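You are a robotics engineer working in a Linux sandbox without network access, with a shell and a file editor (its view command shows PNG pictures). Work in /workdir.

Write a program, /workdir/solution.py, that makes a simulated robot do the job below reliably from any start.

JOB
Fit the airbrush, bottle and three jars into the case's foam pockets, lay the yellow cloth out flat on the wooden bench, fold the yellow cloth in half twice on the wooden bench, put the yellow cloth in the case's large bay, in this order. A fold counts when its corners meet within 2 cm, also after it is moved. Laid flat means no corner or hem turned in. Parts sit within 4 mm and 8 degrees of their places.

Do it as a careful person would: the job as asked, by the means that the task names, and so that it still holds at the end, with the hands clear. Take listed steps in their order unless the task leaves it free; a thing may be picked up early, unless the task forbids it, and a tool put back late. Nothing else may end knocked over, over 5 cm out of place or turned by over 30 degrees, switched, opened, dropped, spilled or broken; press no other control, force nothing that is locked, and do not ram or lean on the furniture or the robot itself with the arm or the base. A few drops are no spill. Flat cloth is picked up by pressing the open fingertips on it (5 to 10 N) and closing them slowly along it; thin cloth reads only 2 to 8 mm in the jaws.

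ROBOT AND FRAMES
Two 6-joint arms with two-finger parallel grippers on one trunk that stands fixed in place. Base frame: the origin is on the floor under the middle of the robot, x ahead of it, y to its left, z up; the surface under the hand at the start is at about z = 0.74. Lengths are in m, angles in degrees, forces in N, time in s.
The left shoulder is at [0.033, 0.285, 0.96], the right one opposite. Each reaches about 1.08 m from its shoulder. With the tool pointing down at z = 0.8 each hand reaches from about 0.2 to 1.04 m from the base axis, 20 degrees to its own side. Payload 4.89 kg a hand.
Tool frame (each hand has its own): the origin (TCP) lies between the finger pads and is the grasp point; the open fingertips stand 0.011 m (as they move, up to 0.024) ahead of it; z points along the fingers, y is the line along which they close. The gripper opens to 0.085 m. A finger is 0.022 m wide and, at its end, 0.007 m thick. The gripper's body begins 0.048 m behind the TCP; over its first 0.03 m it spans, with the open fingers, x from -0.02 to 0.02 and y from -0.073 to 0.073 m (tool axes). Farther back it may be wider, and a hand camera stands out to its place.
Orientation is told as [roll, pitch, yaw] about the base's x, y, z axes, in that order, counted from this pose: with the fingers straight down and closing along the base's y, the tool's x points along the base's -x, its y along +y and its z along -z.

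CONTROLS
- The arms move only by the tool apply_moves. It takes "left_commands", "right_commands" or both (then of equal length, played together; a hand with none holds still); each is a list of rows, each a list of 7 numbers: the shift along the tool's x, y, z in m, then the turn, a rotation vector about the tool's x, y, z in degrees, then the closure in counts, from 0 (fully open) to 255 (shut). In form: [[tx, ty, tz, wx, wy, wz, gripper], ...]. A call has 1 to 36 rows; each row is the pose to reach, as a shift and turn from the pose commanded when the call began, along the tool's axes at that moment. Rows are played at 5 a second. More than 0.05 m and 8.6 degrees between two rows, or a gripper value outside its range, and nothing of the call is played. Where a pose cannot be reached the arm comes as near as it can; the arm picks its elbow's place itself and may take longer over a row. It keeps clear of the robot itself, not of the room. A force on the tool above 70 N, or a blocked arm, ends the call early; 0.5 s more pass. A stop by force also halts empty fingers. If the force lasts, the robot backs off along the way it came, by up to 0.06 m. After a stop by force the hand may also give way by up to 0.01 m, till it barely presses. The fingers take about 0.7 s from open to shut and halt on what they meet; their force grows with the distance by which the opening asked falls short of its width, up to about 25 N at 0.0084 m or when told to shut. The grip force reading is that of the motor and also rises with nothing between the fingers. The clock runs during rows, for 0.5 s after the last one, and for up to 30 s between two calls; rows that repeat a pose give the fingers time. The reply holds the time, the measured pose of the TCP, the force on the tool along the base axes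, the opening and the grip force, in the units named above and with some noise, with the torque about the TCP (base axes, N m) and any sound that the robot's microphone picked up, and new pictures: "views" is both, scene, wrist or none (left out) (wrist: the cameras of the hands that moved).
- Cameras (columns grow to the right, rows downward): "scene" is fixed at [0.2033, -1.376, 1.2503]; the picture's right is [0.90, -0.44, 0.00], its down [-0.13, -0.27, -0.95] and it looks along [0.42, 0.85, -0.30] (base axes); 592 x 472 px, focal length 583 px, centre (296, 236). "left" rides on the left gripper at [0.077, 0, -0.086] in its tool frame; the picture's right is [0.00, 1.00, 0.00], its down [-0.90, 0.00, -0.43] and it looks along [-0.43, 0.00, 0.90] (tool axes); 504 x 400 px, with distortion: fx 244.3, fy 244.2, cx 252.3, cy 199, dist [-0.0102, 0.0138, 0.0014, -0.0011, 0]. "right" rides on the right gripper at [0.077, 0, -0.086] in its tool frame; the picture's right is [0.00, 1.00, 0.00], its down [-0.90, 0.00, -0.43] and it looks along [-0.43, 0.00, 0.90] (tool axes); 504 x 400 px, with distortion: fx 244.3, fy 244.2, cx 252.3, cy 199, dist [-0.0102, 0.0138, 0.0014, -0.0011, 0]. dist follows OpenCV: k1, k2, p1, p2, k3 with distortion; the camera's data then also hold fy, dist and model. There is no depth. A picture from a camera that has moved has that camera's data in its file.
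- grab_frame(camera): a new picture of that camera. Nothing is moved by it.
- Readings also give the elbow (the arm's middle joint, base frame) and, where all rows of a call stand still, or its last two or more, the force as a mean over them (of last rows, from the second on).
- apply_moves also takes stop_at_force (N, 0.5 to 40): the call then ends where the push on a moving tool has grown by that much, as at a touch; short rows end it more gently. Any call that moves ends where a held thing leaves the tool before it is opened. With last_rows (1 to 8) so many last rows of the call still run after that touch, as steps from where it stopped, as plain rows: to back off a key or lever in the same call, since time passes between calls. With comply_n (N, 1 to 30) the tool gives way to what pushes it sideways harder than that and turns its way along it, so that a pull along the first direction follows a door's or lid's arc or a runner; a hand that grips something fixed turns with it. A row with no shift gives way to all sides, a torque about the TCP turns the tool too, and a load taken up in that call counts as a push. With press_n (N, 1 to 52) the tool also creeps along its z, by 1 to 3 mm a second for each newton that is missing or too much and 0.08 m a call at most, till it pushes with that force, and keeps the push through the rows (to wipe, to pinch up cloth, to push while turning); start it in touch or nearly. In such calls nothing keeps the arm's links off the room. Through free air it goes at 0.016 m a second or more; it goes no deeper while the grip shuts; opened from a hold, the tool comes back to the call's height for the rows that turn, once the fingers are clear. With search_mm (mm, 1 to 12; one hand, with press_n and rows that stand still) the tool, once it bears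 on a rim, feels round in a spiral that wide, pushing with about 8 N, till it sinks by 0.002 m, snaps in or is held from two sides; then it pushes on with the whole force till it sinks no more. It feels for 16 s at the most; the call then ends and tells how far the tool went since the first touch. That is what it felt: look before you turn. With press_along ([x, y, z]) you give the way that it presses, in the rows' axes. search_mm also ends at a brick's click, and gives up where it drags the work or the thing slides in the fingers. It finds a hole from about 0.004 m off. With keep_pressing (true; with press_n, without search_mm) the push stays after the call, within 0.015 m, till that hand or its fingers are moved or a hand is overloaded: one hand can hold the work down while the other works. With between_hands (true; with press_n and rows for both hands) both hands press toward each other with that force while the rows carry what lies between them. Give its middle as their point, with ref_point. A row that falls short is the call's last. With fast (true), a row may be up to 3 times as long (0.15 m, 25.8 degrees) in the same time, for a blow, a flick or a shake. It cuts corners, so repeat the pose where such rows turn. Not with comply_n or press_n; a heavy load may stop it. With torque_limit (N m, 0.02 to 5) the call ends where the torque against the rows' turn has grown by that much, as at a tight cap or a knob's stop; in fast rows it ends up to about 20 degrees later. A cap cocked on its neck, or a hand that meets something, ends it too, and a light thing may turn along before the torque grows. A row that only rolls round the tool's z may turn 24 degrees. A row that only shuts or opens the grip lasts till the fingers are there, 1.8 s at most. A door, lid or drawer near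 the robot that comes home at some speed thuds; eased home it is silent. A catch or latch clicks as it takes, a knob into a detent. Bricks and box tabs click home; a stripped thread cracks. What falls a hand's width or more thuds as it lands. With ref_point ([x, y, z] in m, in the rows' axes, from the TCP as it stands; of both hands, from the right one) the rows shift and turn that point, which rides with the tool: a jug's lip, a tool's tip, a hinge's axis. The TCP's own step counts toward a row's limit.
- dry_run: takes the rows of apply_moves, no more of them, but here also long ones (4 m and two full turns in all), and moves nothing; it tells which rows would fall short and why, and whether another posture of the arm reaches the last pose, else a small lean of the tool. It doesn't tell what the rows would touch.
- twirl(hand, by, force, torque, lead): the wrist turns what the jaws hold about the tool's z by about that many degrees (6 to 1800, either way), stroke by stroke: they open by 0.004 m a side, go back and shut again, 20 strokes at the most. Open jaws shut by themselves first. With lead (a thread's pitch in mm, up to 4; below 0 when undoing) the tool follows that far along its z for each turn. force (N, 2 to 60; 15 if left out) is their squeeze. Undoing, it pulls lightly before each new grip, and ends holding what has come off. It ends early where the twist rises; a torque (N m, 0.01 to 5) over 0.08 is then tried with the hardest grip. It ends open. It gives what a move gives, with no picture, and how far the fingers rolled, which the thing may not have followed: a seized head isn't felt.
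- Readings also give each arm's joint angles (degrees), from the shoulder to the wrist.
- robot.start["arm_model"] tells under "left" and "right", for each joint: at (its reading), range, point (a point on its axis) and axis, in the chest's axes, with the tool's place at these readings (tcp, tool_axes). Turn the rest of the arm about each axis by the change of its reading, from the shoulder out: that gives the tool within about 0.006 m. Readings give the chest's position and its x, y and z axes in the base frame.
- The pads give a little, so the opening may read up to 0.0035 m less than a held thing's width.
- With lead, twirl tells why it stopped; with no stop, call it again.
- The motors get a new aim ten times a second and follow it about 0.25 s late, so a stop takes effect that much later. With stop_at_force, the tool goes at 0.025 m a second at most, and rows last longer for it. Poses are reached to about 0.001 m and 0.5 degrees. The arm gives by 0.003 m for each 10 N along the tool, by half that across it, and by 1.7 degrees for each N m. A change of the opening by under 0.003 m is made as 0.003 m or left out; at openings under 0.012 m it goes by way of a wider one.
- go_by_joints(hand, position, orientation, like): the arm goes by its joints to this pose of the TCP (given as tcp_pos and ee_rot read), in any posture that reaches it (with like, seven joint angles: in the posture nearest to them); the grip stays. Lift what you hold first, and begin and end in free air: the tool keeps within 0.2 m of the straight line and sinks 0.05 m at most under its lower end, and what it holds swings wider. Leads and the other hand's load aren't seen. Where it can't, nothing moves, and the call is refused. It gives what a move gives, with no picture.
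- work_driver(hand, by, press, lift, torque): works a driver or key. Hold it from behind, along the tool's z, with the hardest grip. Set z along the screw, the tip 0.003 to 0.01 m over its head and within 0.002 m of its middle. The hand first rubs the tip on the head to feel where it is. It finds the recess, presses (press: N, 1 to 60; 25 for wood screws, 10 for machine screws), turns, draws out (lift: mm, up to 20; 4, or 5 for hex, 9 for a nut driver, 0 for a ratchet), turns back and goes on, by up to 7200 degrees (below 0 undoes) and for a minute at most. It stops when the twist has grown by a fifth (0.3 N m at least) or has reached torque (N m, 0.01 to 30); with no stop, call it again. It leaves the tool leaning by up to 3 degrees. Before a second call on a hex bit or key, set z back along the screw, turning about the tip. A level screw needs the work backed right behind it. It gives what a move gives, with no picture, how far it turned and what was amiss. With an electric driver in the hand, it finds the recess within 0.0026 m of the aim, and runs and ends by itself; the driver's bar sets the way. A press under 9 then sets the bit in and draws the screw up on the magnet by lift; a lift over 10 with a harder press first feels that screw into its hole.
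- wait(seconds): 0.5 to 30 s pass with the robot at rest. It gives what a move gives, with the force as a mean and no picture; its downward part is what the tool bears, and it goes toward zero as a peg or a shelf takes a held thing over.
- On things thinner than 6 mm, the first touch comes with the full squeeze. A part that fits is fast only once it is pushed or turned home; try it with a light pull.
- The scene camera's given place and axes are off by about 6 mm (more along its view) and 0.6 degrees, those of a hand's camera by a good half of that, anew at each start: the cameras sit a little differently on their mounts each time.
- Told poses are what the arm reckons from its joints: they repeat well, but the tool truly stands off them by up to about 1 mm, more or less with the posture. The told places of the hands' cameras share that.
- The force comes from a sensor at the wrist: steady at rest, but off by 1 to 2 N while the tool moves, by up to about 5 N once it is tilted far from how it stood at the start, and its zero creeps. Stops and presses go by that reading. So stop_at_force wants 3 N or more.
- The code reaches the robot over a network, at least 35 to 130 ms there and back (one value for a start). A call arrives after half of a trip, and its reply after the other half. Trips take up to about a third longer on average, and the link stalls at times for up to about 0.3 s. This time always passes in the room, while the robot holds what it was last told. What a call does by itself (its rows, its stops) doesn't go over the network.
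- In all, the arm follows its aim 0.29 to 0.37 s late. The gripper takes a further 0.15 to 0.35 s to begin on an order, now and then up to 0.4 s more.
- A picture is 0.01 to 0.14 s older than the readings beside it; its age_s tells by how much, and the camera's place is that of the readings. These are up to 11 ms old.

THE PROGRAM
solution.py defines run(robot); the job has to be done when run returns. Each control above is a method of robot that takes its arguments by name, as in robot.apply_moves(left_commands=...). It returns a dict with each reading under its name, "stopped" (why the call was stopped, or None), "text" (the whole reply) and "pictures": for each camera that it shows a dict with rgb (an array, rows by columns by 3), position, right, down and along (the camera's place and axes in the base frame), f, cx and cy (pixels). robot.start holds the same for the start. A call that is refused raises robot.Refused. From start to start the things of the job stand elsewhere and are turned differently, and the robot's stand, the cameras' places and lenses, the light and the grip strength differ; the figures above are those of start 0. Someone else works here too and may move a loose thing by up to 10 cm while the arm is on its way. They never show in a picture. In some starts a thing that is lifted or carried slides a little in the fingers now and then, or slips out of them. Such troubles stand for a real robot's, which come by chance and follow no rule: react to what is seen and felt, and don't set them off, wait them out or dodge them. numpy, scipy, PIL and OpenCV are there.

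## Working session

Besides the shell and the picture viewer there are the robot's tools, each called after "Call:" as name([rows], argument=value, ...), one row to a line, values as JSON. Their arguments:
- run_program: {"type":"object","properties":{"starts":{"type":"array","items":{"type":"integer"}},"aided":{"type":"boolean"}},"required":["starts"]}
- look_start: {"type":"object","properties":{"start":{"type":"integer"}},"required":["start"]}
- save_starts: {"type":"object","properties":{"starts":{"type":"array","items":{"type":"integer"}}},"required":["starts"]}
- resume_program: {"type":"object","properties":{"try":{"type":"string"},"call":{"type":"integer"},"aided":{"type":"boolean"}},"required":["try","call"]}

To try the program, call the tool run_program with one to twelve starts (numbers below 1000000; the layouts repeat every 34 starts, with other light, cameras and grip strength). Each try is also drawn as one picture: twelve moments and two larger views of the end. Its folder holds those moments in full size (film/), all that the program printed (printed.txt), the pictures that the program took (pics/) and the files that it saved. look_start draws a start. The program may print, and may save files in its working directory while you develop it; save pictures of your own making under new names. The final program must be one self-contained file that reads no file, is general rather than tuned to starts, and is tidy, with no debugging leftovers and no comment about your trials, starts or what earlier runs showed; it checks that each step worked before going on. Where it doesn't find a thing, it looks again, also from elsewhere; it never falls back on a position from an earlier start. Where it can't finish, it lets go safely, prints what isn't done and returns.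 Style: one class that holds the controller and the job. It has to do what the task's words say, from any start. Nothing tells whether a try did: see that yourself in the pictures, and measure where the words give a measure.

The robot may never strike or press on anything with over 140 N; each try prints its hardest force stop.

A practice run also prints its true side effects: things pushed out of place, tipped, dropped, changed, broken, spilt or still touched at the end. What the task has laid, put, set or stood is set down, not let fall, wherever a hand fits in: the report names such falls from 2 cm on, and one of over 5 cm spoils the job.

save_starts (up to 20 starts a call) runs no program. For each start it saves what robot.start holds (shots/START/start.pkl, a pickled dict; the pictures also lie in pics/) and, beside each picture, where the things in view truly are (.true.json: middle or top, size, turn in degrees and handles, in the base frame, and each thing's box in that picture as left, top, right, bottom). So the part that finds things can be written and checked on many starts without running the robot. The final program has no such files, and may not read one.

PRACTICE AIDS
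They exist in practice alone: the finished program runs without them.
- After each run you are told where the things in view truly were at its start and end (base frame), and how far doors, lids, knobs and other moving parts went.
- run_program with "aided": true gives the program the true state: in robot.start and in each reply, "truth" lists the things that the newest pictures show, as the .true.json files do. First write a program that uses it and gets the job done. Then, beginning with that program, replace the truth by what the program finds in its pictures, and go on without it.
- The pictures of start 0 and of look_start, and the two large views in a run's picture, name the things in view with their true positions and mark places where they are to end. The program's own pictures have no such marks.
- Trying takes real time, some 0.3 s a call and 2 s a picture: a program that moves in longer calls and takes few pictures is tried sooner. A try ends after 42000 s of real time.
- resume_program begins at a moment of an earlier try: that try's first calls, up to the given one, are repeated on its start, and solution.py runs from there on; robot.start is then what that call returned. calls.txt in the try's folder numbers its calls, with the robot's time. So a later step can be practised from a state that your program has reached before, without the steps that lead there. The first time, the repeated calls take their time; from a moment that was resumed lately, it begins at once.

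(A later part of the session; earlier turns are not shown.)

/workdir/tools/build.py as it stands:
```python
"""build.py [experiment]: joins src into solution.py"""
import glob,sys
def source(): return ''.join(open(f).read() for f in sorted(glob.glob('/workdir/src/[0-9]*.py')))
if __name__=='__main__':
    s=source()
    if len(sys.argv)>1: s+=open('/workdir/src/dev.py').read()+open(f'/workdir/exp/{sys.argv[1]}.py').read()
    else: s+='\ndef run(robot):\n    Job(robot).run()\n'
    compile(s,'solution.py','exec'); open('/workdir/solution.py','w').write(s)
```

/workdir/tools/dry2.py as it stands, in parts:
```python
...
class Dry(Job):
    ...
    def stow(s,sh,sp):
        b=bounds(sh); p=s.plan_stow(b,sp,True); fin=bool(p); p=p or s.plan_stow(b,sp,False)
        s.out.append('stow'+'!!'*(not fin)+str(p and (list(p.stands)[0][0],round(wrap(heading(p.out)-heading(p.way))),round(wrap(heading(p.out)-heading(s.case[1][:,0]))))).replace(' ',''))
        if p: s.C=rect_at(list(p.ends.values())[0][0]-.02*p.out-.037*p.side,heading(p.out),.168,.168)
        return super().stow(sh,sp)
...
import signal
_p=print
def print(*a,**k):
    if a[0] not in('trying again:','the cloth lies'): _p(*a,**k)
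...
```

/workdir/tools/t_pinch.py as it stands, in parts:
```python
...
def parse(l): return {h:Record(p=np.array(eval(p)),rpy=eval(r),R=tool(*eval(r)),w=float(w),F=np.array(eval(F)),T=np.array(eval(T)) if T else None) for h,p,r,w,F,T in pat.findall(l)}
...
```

```bash
cd /workdir; sed -e "s/^_p=print/STOW_HOLDS=(float(os.environ['H']),.075)\n_p=print/" -e "s/-\.037\*p\.side/-(.084-s.from_corner)*p.side/" tools/dry2.py > tools/dry8.py; (H=0.061 timeout 100 python3 tools/dry8.py 28 31 0 3 > /tmp/o1 2>&1 & H=0.075 timeout 100 python3 tools/dry8.py 6 9 12 15 > /tmp/o2 2>&1; wait); cat /tmp/o1 /tmp/o2 | sed -e 's/|open.*|turn/ turn/' | cut -c1-200; python3 tools/build.py; cp solution.py final_v2.py; python3 -c "import ast;ast.parse(open('solution.py').read())"; grep -n -i -E "open\(|pickle|truth|debug|trial|start [0-9]|TODO" solution.py | head; grep -c "print(" solution.py
```

```text
28 393 cpu 10 open2:20/20 52|spre2:-180/-72 40|draw1|free 38|fold2:90/0 5|pat|turn -180|stow('r',173,-2)|apex r-40/-0 []
31 391 cpu 11 open2:10/10 41|spre2:-180/-62L 29|draw1|free 26|fold2:90/0 34|pat|turn -180|stow('r',-110,-2)|apex r-40/0 []
0 407 cpu 10 Pb38 turn -180|stow('r',71,2)|apex r-40/0 []
3 407 cpu 10 Pb38 turn 0|stow('l',-106,-2)|apex r-40/0 []
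6 393 cpu 10 open2:0/0 41|spre2:-180/-52L 3|draw1|free 11|fold2:-90/0 12|pat|turn -180|stow('r',88,1)|apex r-40/-8 []
9 451 cpu 11 Pb38|Pc122 turn -180|stow('r',90,-179)|apex r-40/-8|Pc122 []
12 398 cpu 10 open2:0/0 53|spre2:-180/-52L 3|draw1|free 12|fold2:90/0 15|pat|turn -180|stow('r',-69,-1)|apex r-40/-8 []
15 400 cpu 10 open2:-10/-10 52|spre2:-180/-42L 44|draw1|free 40|fold2:-90/0 17|pat|turn 0|stow('l',-178,-1)|apex r-40/-8 []
5
```

Call:
run_program(starts=[300,303,306,309,312,315,318,321,324,327], aided=false)

```text
start 300: the program ran to its end; ended at 1332 s after 702 calls; force stops 0; side effects: none; picture: runs/070_start300/film.png
truly, at the start (base frame, m): airbrush case middle [0.526, -0.262, 0.755], turned 85.0 degrees; airbrush middle [0.369, 0.393, 0.755], turned -90.0 degrees; mixing jar middle [0.478, 0.404, 0.771], turned -145.0 degrees; mixing jar middle [0.442, 0.333, 0.771], turned 151.0 degrees; mixing jar middle [0.543, 0.463, 0.771], turned -124.0 degrees; cleaner bottle middle [0.505, 0.229, 0.76], turned 0.0 degrees; yellow cloth middle [0.567, 0.006, 0.766], its own corners [[0.551, 0.002, 0.746], [0.636, -0.068, 0.746], [0.544, 0.09, 0.77], [0.52, 0.113, 0.741]], 17% lying open; wooden bench top [0.695, 0.045, 0.74], turned -90.0 degrees; case's large bay top [0.46, -0.256, 0.744], turned 85.0 degrees; teal club t-shirt middle [0.797, 0.432, 0.784], its own corners (two of the hem, then the upper outer ends) [[0.703, 0.424, 0.743], [0.808, 0.452, 0.742], [0.716, 0.304, 0.752], [0.728, 0.492, 0.741]], the middle of its top edge [0.907, 0.401, 0.744], 12% lying open; airbrush board middle [0.435, 0.392, 0.744], turned -90.0 degrees
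truly, at the end (base frame, m): airbrush case middle [0.529, -0.266, 0.755], turned 84.0 degrees; airbrush middle [0.659, -0.283, 0.759], turned 84.0 degrees; mixing jar middle [0.598, -0.25, 0.775], turned -83.0 degrees; mixing jar middle [0.586, -0.361, 0.775], turned -155.0 degrees; mixing jar middle [0.591, -0.306, 0.775], turned -85.0 degrees; cleaner bottle middle [0.606, -0.191, 0.794], turned -107.0 degrees; yellow cloth middle [0.468, -0.271, 0.749], its own corners [[0.404, -0.179, 0.747], [0.406, -0.18, 0.749], [0.402, -0.185, 0.745], [0.406, -0.179, 0.745]], 26% lying open; wooden bench top [0.695, 0.045, 0.74], turned -90.0 degrees; case's large bay top [0.463, -0.259, 0.744], turned 84.0 degrees; airbrush board middle [0.435, 0.392, 0.744], turned -90.0 degrees; hut roof middle [0.618, -0.695, 0.772], turned -90.0 degrees; end wall middle [0.69, -0.695, 0.776], turned -90.0 degrees; door wall middle [0.742, -0.695, 0.776], turned -90.0 degrees; teal club t-shirt middle [0.797, 0.432, 0.784], its own corners (two of the hem, then the upper outer ends) [[0.703, 0.424, 0.743], [0.808, 0.452, 0.742], [0.716, 0.304, 0.752], [0.728, 0.492, 0.741]], the middle of its top edge [0.907, 0.401, 0.744], 12% lying open; hut parts board middle [0.72, -0.695, 0.75], turned -90.0 degrees
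trying again: the fingers met something on the way to the airbrush
the cloth lies flat
the cloth lies folded once
the cloth lies folded twice

start 303: the program ran to its end; ended at 5557 s after 2579 calls; force stops 0; side effects: none; picture: runs/070_start303/film.png
truly, at the start (base frame, m): airbrush case middle [0.52, -0.368, 0.755], turned 162.0 degrees; airbrush middle [0.424, 0.333, 0.755], turned -95.0 degrees; mixing jar middle [0.379, 0.192, 0.756], turned 172.0 degrees; mixing jar middle [0.49, 0.282, 0.771], turned 162.0 degrees; mixing jar middle [0.618, 0.221, 0.763], turned -150.0 degrees; cleaner bottle middle [0.678, 0.272, 0.76], turned 83.0 degrees; yellow cloth middle [0.584, 0.037, 0.764], its own corners [[0.566, 0.028, 0.741], [0.606, -0.095, 0.749], [0.624, 0.119, 0.766], [0.564, 0.176, 0.741]], 24% lying open; wooden bench top [0.695, -0.005, 0.74], turned -90.0 degrees; case's large bay top [0.5, -0.431, 0.744], turned 162.0 degrees; teal club t-shirt middle [0.797, 0.382, 0.784], its own corners (two of the hem, then the upper outer ends) [[0.703, 0.374, 0.743], [0.808, 0.402, 0.742], [0.717, 0.252, 0.749], [0.728, 0.442, 0.741]], the middle of its top edge [0.907, 0.351, 0.744], 12% lying open; airbrush board middle [0.49, 0.328, 0.744], turned -95.0 degrees
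truly, at the end (base frame, m): airbrush case middle [0.521, -0.373, 0.755], turned 162.0 degrees; airbrush middle [0.563, -0.25, 0.759], turned 162.0 degrees; mixing jar middle [0.572, -0.319, 0.775], turned 13.0 degrees; mixing jar middle [0.518, -0.301, 0.775], turned -31.0 degrees; mixing jar middle [0.625, -0.336, 0.775], turned -31.0 degrees; cleaner bottle middle [0.46, -0.281, 0.794], turned -29.0 degrees; yellow cloth middle [0.489, -0.435, 0.753], its own corners [[0.543, -0.407, 0.747], [0.566, -0.372, 0.747], [0.585, -0.436, 0.745], [0.566, -0.399, 0.747]], 26% lying open; wooden bench top [0.695, -0.005, 0.74], turned -90.0 degrees; case's large bay top [0.501, -0.435, 0.744], turned 162.0 degrees; airbrush board middle [0.49, 0.328, 0.744], turned -95.0 degrees; hut roof middle [0.618, -0.745, 0.772], turned -90.0 degrees; end wall middle [0.69, -0.745, 0.776], turned -90.0 degrees; teal club t-shirt middle [0.797, 0.382, 0.784], its own corners (two of the hem, then the upper outer ends) [[0.703, 0.374, 0.743], [0.808, 0.402, 0.742], [0.717, 0.252, 0.751], [0.728, 0.442, 0.741]], the middle of its top edge [0.907, 0.351, 0.744], 12% lying open
trying again: the bottle has moved
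the cloth lies flat
the cloth lies folded once
the cloth lies folded twice
the cloth lies flat
the cloth lies folded once
the cloth lies folded twice
trying again: no free corner of the cloth was to be had
the cloth lies flat
the cloth lies folded once
the cloth lies flat
the cloth lies folded once
the cloth lies folded twice
the cloth lies folded twice
not done for sure: the cloth is in the bay, but its corners may not meet

start 306: the program ran to its end; ended at 1298 s after 677 calls; force stops 0; side effects: none; picture: runs/070_start306/film.png
truly, at the start (base frame, m): airbrush case middle [0.612, -0.297, 0.755], turned 159.0 degrees; airbrush middle [0.517, 0.385, 0.755], turned -85.0 degrees; mixing jar middle [0.477, 0.232, 0.756], turned -1.0 degrees; mixing jar middle [0.593, 0.311, 0.771], turned -160.0 degrees; mixing jar middle [0.604, 0.443, 0.771], turned -65.0 degrees; cleaner bottle middle [0.705, 0.234, 0.759], turned -180.0 degrees; yellow cloth middle [0.623, 0.065, 0.765], its own corners [[0.606, 0.04, 0.741], [0.685, -0.051, 0.745], [0.603, 0.175, 0.757], [0.582, 0.178, 0.741]], 20% lying open; wooden bench top [0.795, 0.045, 0.74], turned -90.0 degrees; case's large bay top [0.589, -0.358, 0.744], turned 159.0 degrees; airbrush board middle [0.583, 0.391, 0.744], turned -85.0 degrees; teal club t-shirt middle [0.897, 0.433, 0.784], its own corners (two of the hem, then the upper outer ends) [[0.803, 0.425, 0.743], [0.907, 0.452, 0.742], [0.816, 0.304, 0.752], [0.828, 0.492, 0.741]], the middle of its top edge [1.007, 0.401, 0.744], 12% lying open
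truly, at the end (base frame, m): airbrush case middle [0.61, -0.298, 0.755], turned 159.0 degrees; airbrush middle [0.66, -0.179, 0.759], turned 159.0 degrees; mixing jar middle [0.716, -0.268, 0.775], turned -145.0 degrees; mixing jar middle [0.663, -0.249, 0.775], turned -53.0 degrees; mixing jar middle [0.612, -0.229, 0.775], turned 42.0 degrees; cleaner bottle middle [0.556, -0.206, 0.794], turned 6.0 degrees; yellow cloth middle [0.598, -0.362, 0.749], its own corners [[0.496, -0.392, 0.749], [0.499, -0.409, 0.745], [0.491, -0.402, 0.745], [0.493, -0.397, 0.747]], 26% lying open; wooden bench top [0.795, 0.045, 0.74], turned -90.0 degrees; case's large bay top [0.587, -0.36, 0.744], turned 159.0 degrees; airbrush board middle [0.579, 0.403, 0.744], turned -81.0 degrees; hut roof middle [0.718, -0.695, 0.772], turned -90.0 degrees
trying again: the airbrush has moved
trying again: the jar was lost on the way
the cloth lies flat
the cloth lies folded once
the cloth lies folded twice

start 309: the program ran to its end; ended at 5342 s after 2603 calls; force stops 0; side effects: none; picture: runs/070_start309/film.png
truly, at the start (base frame, m): airbrush case middle [0.515, -0.246, 0.755], turned -14.0 degrees; airbrush middle [0.416, 0.382, 0.755], turned -91.0 degrees; mixing jar middle [0.594, 0.42, 0.771], turned -96.0 degrees; mixing jar middle [0.533, 0.232, 0.757], turned -175.0 degrees; mixing jar middle [0.501, 0.389, 0.771], turned -13.0 degrees; cleaner bottle middle [0.67, 0.319, 0.759], turned 91.0 degrees; yellow cloth middle [0.536, 0.141, 0.77], its own corners [[0.51, 0.136, 0.741], [0.58, 0.03, 0.744], [0.541, 0.202, 0.797], [0.511, 0.259, 0.741]], 21% lying open; wooden bench top [0.695, 0.045, 0.74], turned -90.0 degrees; case's large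 bay top [0.53, -0.182, 0.744], turned -14.0 degrees; teal club t-shirt middle [0.797, 0.432, 0.784], its own corners (two of the hem, then the upper outer ends) [[0.703, 0.424, 0.743], [0.808, 0.452, 0.742], [0.717, 0.304, 0.751], [0.728, 0.492, 0.741]], the middle of its top edge [0.907, 0.401, 0.744], 12% lying open; airbrush board middle [0.482, 0.382, 0.744], turned -91.0 degrees
truly, at the end (base frame, m): airbrush case middle [0.515, -0.246, 0.755], turned -14.0 degrees; airbrush middle [0.48, -0.37, 0.759], turned -14.0 degrees; mixing jar middle [0.522, -0.315, 0.775], turned -124.0 degrees; mixing jar middle [0.468, -0.302, 0.775], turned -107.0 degrees; mixing jar middle [0.414, -0.289, 0.775], turned -11.0 degrees; cleaner bottle middle [0.581, -0.331, 0.794], turned 133.0 degrees; yellow cloth middle [0.518, -0.166, 0.749], its own corners [[0.587, -0.251, 0.749], [0.584, -0.257, 0.747], [0.584, -0.258, 0.745], [0.573, -0.261, 0.745]], 26% lying open; wooden bench top [0.695, 0.045, 0.74], turned -90.0 degrees; case's large bay top [0.531, -0.182, 0.744], turned -14.0 degrees; airbrush board middle [0.482, 0.419, 0.744], turned -90.0 degrees; hut roof middle [0.618, -0.695, 0.772], turned -90.0 degrees; end wall middle [0.69, -0.695, 0.776], turned -90.0 degrees; door wall middle [0.742, -0.695, 0.776], turned -90.0 degrees; teal club t-shirt middle [0.797, 0.432, 0.783], its own corners (two of the hem, then the upper outer ends) [[0.703, 0.424, 0.743], [0.808, 0.452, 0.742], [0.729, 0.286, 0.748], [0.728, 0.492, 0.741]], the middle of its top edge [0.907, 0.401, 0.744], 12% lying open; hut parts board middle [0.72, -0.695, 0.75], turned -90.0 degrees
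trying again: the jar was lost on the way
the cloth lies flat
the cloth lies folded once
the cloth lies flat
the cloth lies flat
the cloth lies folded once
the cloth lies flat
the cloth lies folded once
the cloth lies folded twice
trying again: no free corner of the cloth was to be had
the cloth lies flat
the cloth lies folded once
the cloth lies folded twice
not done for sure: the cloth is in the bay, but its corners may not meet

start 312: the program ran to its end; ended at 2973 s after 1501 calls; force stops 0; side effects: none; picture: runs/070_start312/film.png
truly, at the start (base frame, m): airbrush case middle [0.675, -0.267, 0.755], turned 177.0 degrees; airbrush middle [0.533, 0.445, 0.755], turned -92.0 degrees; mixing jar middle [0.62, 0.537, 0.771], turned 6.0 degrees; mixing jar middle [0.624, 0.294, 0.757], turned 167.0 degrees; mixing jar middle [0.722, 0.291, 0.756], turned -171.0 degrees; cleaner bottle middle [0.615, 0.419, 0.79], turned -169.0 degrees; yellow cloth middle [0.636, 0.163, 0.766], its own corners [[0.624, 0.143, 0.745], [0.706, 0.057, 0.746], [0.611, 0.211, 0.787], [0.609, 0.29, 0.741]], 21% lying open; wooden bench top [0.845, 0.095, 0.74], turned -90.0 degrees; case's large bay top [0.671, -0.333, 0.744], turned 177.0 degrees; airbrush board middle [0.599, 0.443, 0.744], turned -92.0 degrees
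truly, at the end (base frame, m): airbrush case middle [0.675, -0.252, 0.755], turned -173.0 degrees; airbrush middle [0.664, -0.124, 0.759], turned -173.0 degrees; mixing jar middle [0.644, -0.19, 0.775], turned 162.0 degrees; mixing jar middle [0.754, -0.177, 0.775], turned 170.0 degrees; mixing jar middle [0.699, -0.183, 0.775], turned -125.0 degrees; cleaner bottle middle [0.585, -0.194, 0.794], turned 1.0 degrees; yellow cloth middle [0.682, -0.317, 0.749], its own corners [[0.765, -0.248, 0.745], [0.767, -0.246, 0.749], [0.763, -0.249, 0.747], [0.766, -0.255, 0.746]], 25% lying open; wooden bench top [0.845, 0.095, 0.74], turned -90.0 degrees; case's large bay top [0.683, -0.318, 0.744], turned -173.0 degrees; airbrush board middle [0.599, 0.443, 0.744], turned -92.0 degrees
the cloth lies flat
the cloth lies folded once
the cloth lies flat
the cloth lies folded once
the cloth lies folded twice
stopped, since the jaws missed the airbrush; not done: the last check of the pockets

start 315: the program ran to its end; ended at 1518 s after 751 calls; force stops 0; side effects: none; picture: runs/070_start315/film.png
truly, at the start (base frame, m): airbrush case middle [0.574, -0.136, 0.755], turned -1.0 degrees; airbrush middle [0.381, 0.43, 0.755], turned -87.0 degrees; mixing jar middle [0.506, 0.469, 0.771], turned -154.0 degrees; mixing jar middle [0.457, 0.39, 0.771], turned -71.0 degrees; mixing jar middle [0.521, 0.581, 0.756], turned 1.0 degrees; cleaner bottle middle [0.472, 0.259, 0.759], turned 6.0 degrees; yellow cloth middle [0.611, 0.127, 0.768], its own corners [[0.58, 0.138, 0.741], [0.65, 0.06, 0.744], [0.701, 0.159, 0.741], [0.593, 0.254, 0.741]], 19% lying open; wooden bench top [0.695, 0.095, 0.74], turned -90.0 degrees; case's large bay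 top [0.575, -0.07, 0.744], turned -1.0 degrees; airbrush board middle [0.446, 0.434, 0.744], turned -87.0 degrees; teal club t-shirt middle [0.797, 0.483, 0.784], its own corners (two of the hem, then the upper outer ends) [[0.703, 0.475, 0.743], [0.807, 0.502, 0.742], [0.716, 0.354, 0.752], [0.728, 0.542, 0.741]], the middle of its top edge [0.907, 0.451, 0.744], 12% lying open
truly, at the end (base frame, m): airbrush case middle [0.575, -0.134, 0.755], turned -1.0 degrees; airbrush middle [0.57, -0.262, 0.759], turned -1.0 degrees; mixing jar middle [0.597, -0.2, 0.775], turned 176.0 degrees; mixing jar middle [0.543, -0.199, 0.775], turned -86.0 degrees; mixing jar middle [0.487, -0.198, 0.775], turned 101.0 degrees; cleaner bottle middle [0.658, -0.202, 0.794], turned -169.0 degrees; yellow cloth middle [0.576, -0.069, 0.748], its own corners [[0.657, -0.142, 0.745], [0.656, -0.144, 0.746], [0.657, -0.142, 0.752], [0.673, -0.129, 0.747]], 27% lying open; wooden bench top [0.695, 0.095, 0.74], turned -90.0 degrees; case's large bay top [0.576, -0.068, 0.744], turned -1.0 degrees; airbrush board middle [0.445, 0.471, 0.744], turned -87.0 degrees; hut roof middle [0.618, -0.645, 0.772], turned -90.0 degrees; end wall middle [0.69, -0.645, 0.776], turned -90.0 degrees; door wall middle [0.742, -0.645, 0.776], turned -90.0 degrees; hut parts board middle [0.72, -0.645, 0.75], turned -90.0 degrees
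the cloth lies flat
the cloth lies folded once
the cloth lies folded twice

start 318: the program ran to its end; ended at 721 s after 508 calls; force stops 0; side effects: none; picture: runs/070_start318/film.png
truly, at the start (base frame, m): airbrush case middle [0.681, -0.431, 0.755], turned -158.0 degrees; airbrush middle [0.538, 0.312, 0.755], turned -79.0 degrees; mixing jar middle [0.636, 0.482, 0.756], turned -173.0 degrees; mixing jar middle [0.573, 0.471, 0.756], turned -171.0 degrees; mixing jar middle [0.735, 0.217, 0.763], turned 26.0 degrees; cleaner bottle middle [0.702, 0.351, 0.79], turned -102.0 degrees; yellow cloth middle [0.691, 0.009, 0.765], its own corners [[0.661, -0.017, 0.744], [0.746, -0.104, 0.741], [0.694, 0.101, 0.775], [0.652, 0.119, 0.741]], 21% lying open; wooden bench top [0.845, -0.005, 0.74], turned -90.0 degrees; case's large bay top [0.705, -0.492, 0.744], turned -158.0 degrees; airbrush board middle [0.603, 0.325, 0.744], turned -79.0 degrees
truly, at the end (base frame, m): airbrush case middle [0.678, -0.434, 0.755], turned -159.0 degrees; airbrush middle [0.636, -0.311, 0.759], turned -160.0 degrees; mixing jar middle [0.636, 0.482, 0.756], turned -174.0 degrees; mixing jar middle [0.6, 0.497, 0.756], turned 167.0 degrees; mixing jar middle [0.633, -0.381, 0.775], turned -162.0 degrees; cleaner bottle middle [0.575, -0.4, 0.794], turned 69.0 degrees; yellow cloth middle [0.691, 0.009, 0.765], its own corners [[0.661, -0.017, 0.744], [0.746, -0.104, 0.741], [0.694, 0.101, 0.775], [0.652, 0.119, 0.741]], 21% lying open; wooden bench top [0.845, -0.005, 0.74], turned -90.0 degrees; case's large bay top [0.701, -0.495, 0.744], turned -159.0 degrees; airbrush board middle [0.603, 0.325, 0.744], turned -79.0 degrees
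trying again: the bottle was lost on the way
trying again: the jar was lost on the way
stopped, since not every part is in its pocket; not done: fitting the parts into their pockets, laying out, folding and stowing the cloth, the last check of the pockets

start 321: the program ran to its end; ended at 1222 s after 628 calls; force stops 0; side effects: none; picture: runs/070_start321/film.png
truly, at the start (base frame, m): airbrush case middle [0.509, -0.21, 0.755], turned -87.0 degrees; airbrush middle [0.376, 0.407, 0.754], turned -33.0 degrees; mixing jar middle [0.659, 0.483, 0.756], turned 92.0 degrees; mixing jar middle [0.5, 0.583, 0.756], turned 2.0 degrees; mixing jar middle [0.449, 0.517, 0.771], turned -25.0 degrees; cleaner bottle middle [0.596, 0.287, 0.759], turned -180.0 degrees; yellow cloth middle [0.486, 0.148, 0.77], its own corners [[0.464, 0.147, 0.741], [0.546, 0.064, 0.75], [0.505, 0.217, 0.792], [0.466, 0.274, 0.741]], 19% lying open; wooden bench top [0.695, 0.095, 0.74], turned -90.0 degrees; case's large bay top [0.575, -0.207, 0.744], turned -87.0 degrees; airbrush board middle [0.498, 0.445, 0.744], turned -89.0 degrees
truly, at the end (base frame, m): airbrush case middle [0.509, -0.212, 0.755], turned -88.0 degrees; airbrush middle [0.38, -0.213, 0.759], turned -88.0 degrees; mixing jar middle [0.439, -0.128, 0.775], turned 62.0 degrees; mixing jar middle [0.441, -0.184, 0.775], turned 13.0 degrees; mixing jar middle [0.444, -0.239, 0.775], turned -143.0 degrees; cleaner bottle middle [0.444, -0.3, 0.794], turned -150.0 degrees; yellow cloth middle [0.587, -0.195, 0.75], its own corners [[0.52, -0.285, 0.745], [0.513, -0.271, 0.745], [0.528, -0.283, 0.748], [0.518, -0.284, 0.746]], 25% lying open; wooden bench top [0.695, 0.095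, 0.74], turned -90.0 degrees; case's large bay top [0.575, -0.209, 0.744], turned -88.0 degrees; airbrush board middle [0.498, 0.445, 0.744], turned -89.0 degrees; hut roof middle [0.618, -0.645, 0.772], turned -90.0 degrees; end wall middle [0.69, -0.645, 0.776], turned -90.0 degrees; door wall middle [0.742, -0.645, 0.776], turned -90.0 degrees; hut parts board middle [0.72, -0.645, 0.75], turned -90.0 degrees
trying again: the jar was lost on the way
trying again: the jar was lost on the way
the cloth lies flat
the cloth lies folded once
the cloth lies folded twice

start 324: the program ran to its end; ended at 967 s after 508 calls; force stops 0; side effects: none; picture: runs/070_start324/film.png
truly, at the start (base frame, m): airbrush case middle [0.619, -0.172, 0.755], turned -172.0 degrees; airbrush middle [0.528, 0.446, 0.755], turned -66.0 degrees; mixing jar middle [0.611, 0.467, 0.771], turned -44.0 degrees; mixing jar middle [0.69, 0.508, 0.771], turned -143.0 degrees; mixing jar middle [0.592, 0.564, 0.771], turned 2.0 degrees; cleaner bottle middle [0.699, 0.422, 0.79], turned 12.0 degrees; yellow cloth middle [0.684, 0.16, 0.763], its own corners [[0.663, 0.143, 0.741], [0.71, 0.026, 0.76], [0.729, 0.264, 0.764], [0.687, 0.293, 0.741]], 24% lying open; wooden bench top [0.795, 0.145, 0.74], turned -90.0 degrees; case's large bay top [0.627, -0.237, 0.744], turned -172.0 degrees; airbrush board middle [0.588, 0.474, 0.744], turned -66.0 degrees; teal club t-shirt middle [0.897, 0.532, 0.784], its own corners (two of the hem, then the upper outer ends) [[0.803, 0.524, 0.743], [0.908, 0.551, 0.742], [0.816, 0.404, 0.752], [0.828, 0.592, 0.741]], the middle of its top edge [1.007, 0.501, 0.744], 12% lying open
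truly, at the end (base frame, m): airbrush case middle [0.618, -0.173, 0.755], turned -172.0 degrees; airbrush middle [0.604, -0.045, 0.759], turned -172.0 degrees; mixing jar middle [0.586, -0.11, 0.775], turned 128.0 degrees; mixing jar middle [0.641, -0.102, 0.775], turned 30.0 degrees; mixing jar middle [0.696, -0.095, 0.775], turned 160.0 degrees; cleaner bottle middle [0.526, -0.116, 0.794], turned -175.0 degrees; yellow cloth middle [0.632, -0.234, 0.748], its own corners [[0.534, -0.186, 0.747], [0.535, -0.189, 0.749], [0.533, -0.185, 0.745], [0.529, -0.189, 0.745]], 26% lying open; wooden bench top [0.795, 0.145, 0.74], turned -90.0 degrees; case's large bay top [0.627, -0.238, 0.744], turned -172.0 degrees; airbrush board middle [0.573, 0.508, 0.744], turned -66.0 degrees; hut roof middle [0.718, -0.595, 0.772], turned -90.0 degrees
the cloth lies flat
the cloth lies folded once
the cloth lies folded twice

start 327: the program ran to its end; ended at 1254 s after 657 calls; force stops 1, the hardest at 94 N; side effects: none; picture: runs/070_start327/film.png
truly, at the start (base frame, m): airbrush case middle [0.48, -0.062, 0.755], turned 10.0 degrees; airbrush middle [0.378, 0.511, 0.755], turned -95.0 degrees; mixing jar middle [0.442, 0.447, 0.771], turned 93.0 degrees; mixing jar middle [0.473, 0.576, 0.771], turned -50.0 degrees; mixing jar middle [0.278, 0.552, 0.756], turned -94.0 degrees; cleaner bottle middle [0.538, 0.484, 0.79], turned -85.0 degrees; yellow cloth middle [0.478, 0.236, 0.766], its own corners [[0.47, 0.229, 0.741], [0.544, 0.125, 0.749], [0.548, 0.322, 0.745], [0.457, 0.362, 0.741]], 23% lying open; wooden bench top [0.645, 0.145, 0.74], turned -90.0 degrees; case's large bay top [0.468, 0.003, 0.744], turned 10.0 degrees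; airbrush board middle [0.444, 0.505, 0.744], turned -95.0 degrees; teal club t-shirt middle [0.747, 0.533, 0.784], its own corners (two of the hem, then the upper outer ends) [[0.653, 0.525, 0.743], [0.757, 0.552, 0.742], [0.666, 0.404, 0.752], [0.678, 0.592, 0.741]], the middle of its top edge [0.857, 0.501, 0.744], 12% lying open
truly, at the end (base frame, m): airbrush case middle [0.48, -0.062, 0.755], turned 11.0 degrees; airbrush middle [0.501, -0.189, 0.759], turned 11.0 degrees; mixing jar middle [0.461, -0.133, 0.775], turned 73.0 degrees; mixing jar middle [0.516, -0.123, 0.775], turned -85.0 degrees; mixing jar middle [0.407, -0.144, 0.775], turned 148.0 degrees; cleaner bottle middle [0.574, -0.113, 0.794], turned -105.0 degrees; yellow cloth middle [0.454, 0.002, 0.748], its own corners [[0.552, -0.037, 0.748], [0.556, -0.051, 0.746], [0.554, -0.049, 0.745], [0.544, -0.056, 0.745]], 26% lying open; wooden bench top [0.645, 0.145, 0.74], turned -90.0 degrees; case's large bay top [0.468, 0.002, 0.744], turned 11.0 degrees; airbrush board middle [0.449, 0.547, 0.744], turned -96.0 degrees; hut roof middle [0.568, -0.595, 0.772], turned -90.0 degrees; end wall middle [0.64, -0.595, 0.776], turned -90.0 degrees; door wall middle [0.692, -0.595, 0.776], turned -90.0 degrees; hut parts board middle [0.67, -0.595, 0.75], turned -90.0 degrees; teal club t-shirt middle [0.747, 0.533, 0.784], its own corners (two of the hem, then the upper outer ends) [[0.653, 0.525, 0.743], [0.757, 0.552, 0.742], [0.675, 0.408, 0.753], [0.678, 0.592, 0.741]], the middle of its top edge [0.857, 0.501, 0.744], 12% lying open; end wall middle [0.744, -0.595, 0.776], turned -90.0 degrees
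trying again: the jar was lost on the way
the cloth lies flat
the cloth lies folded once
the cloth lies folded twice
```

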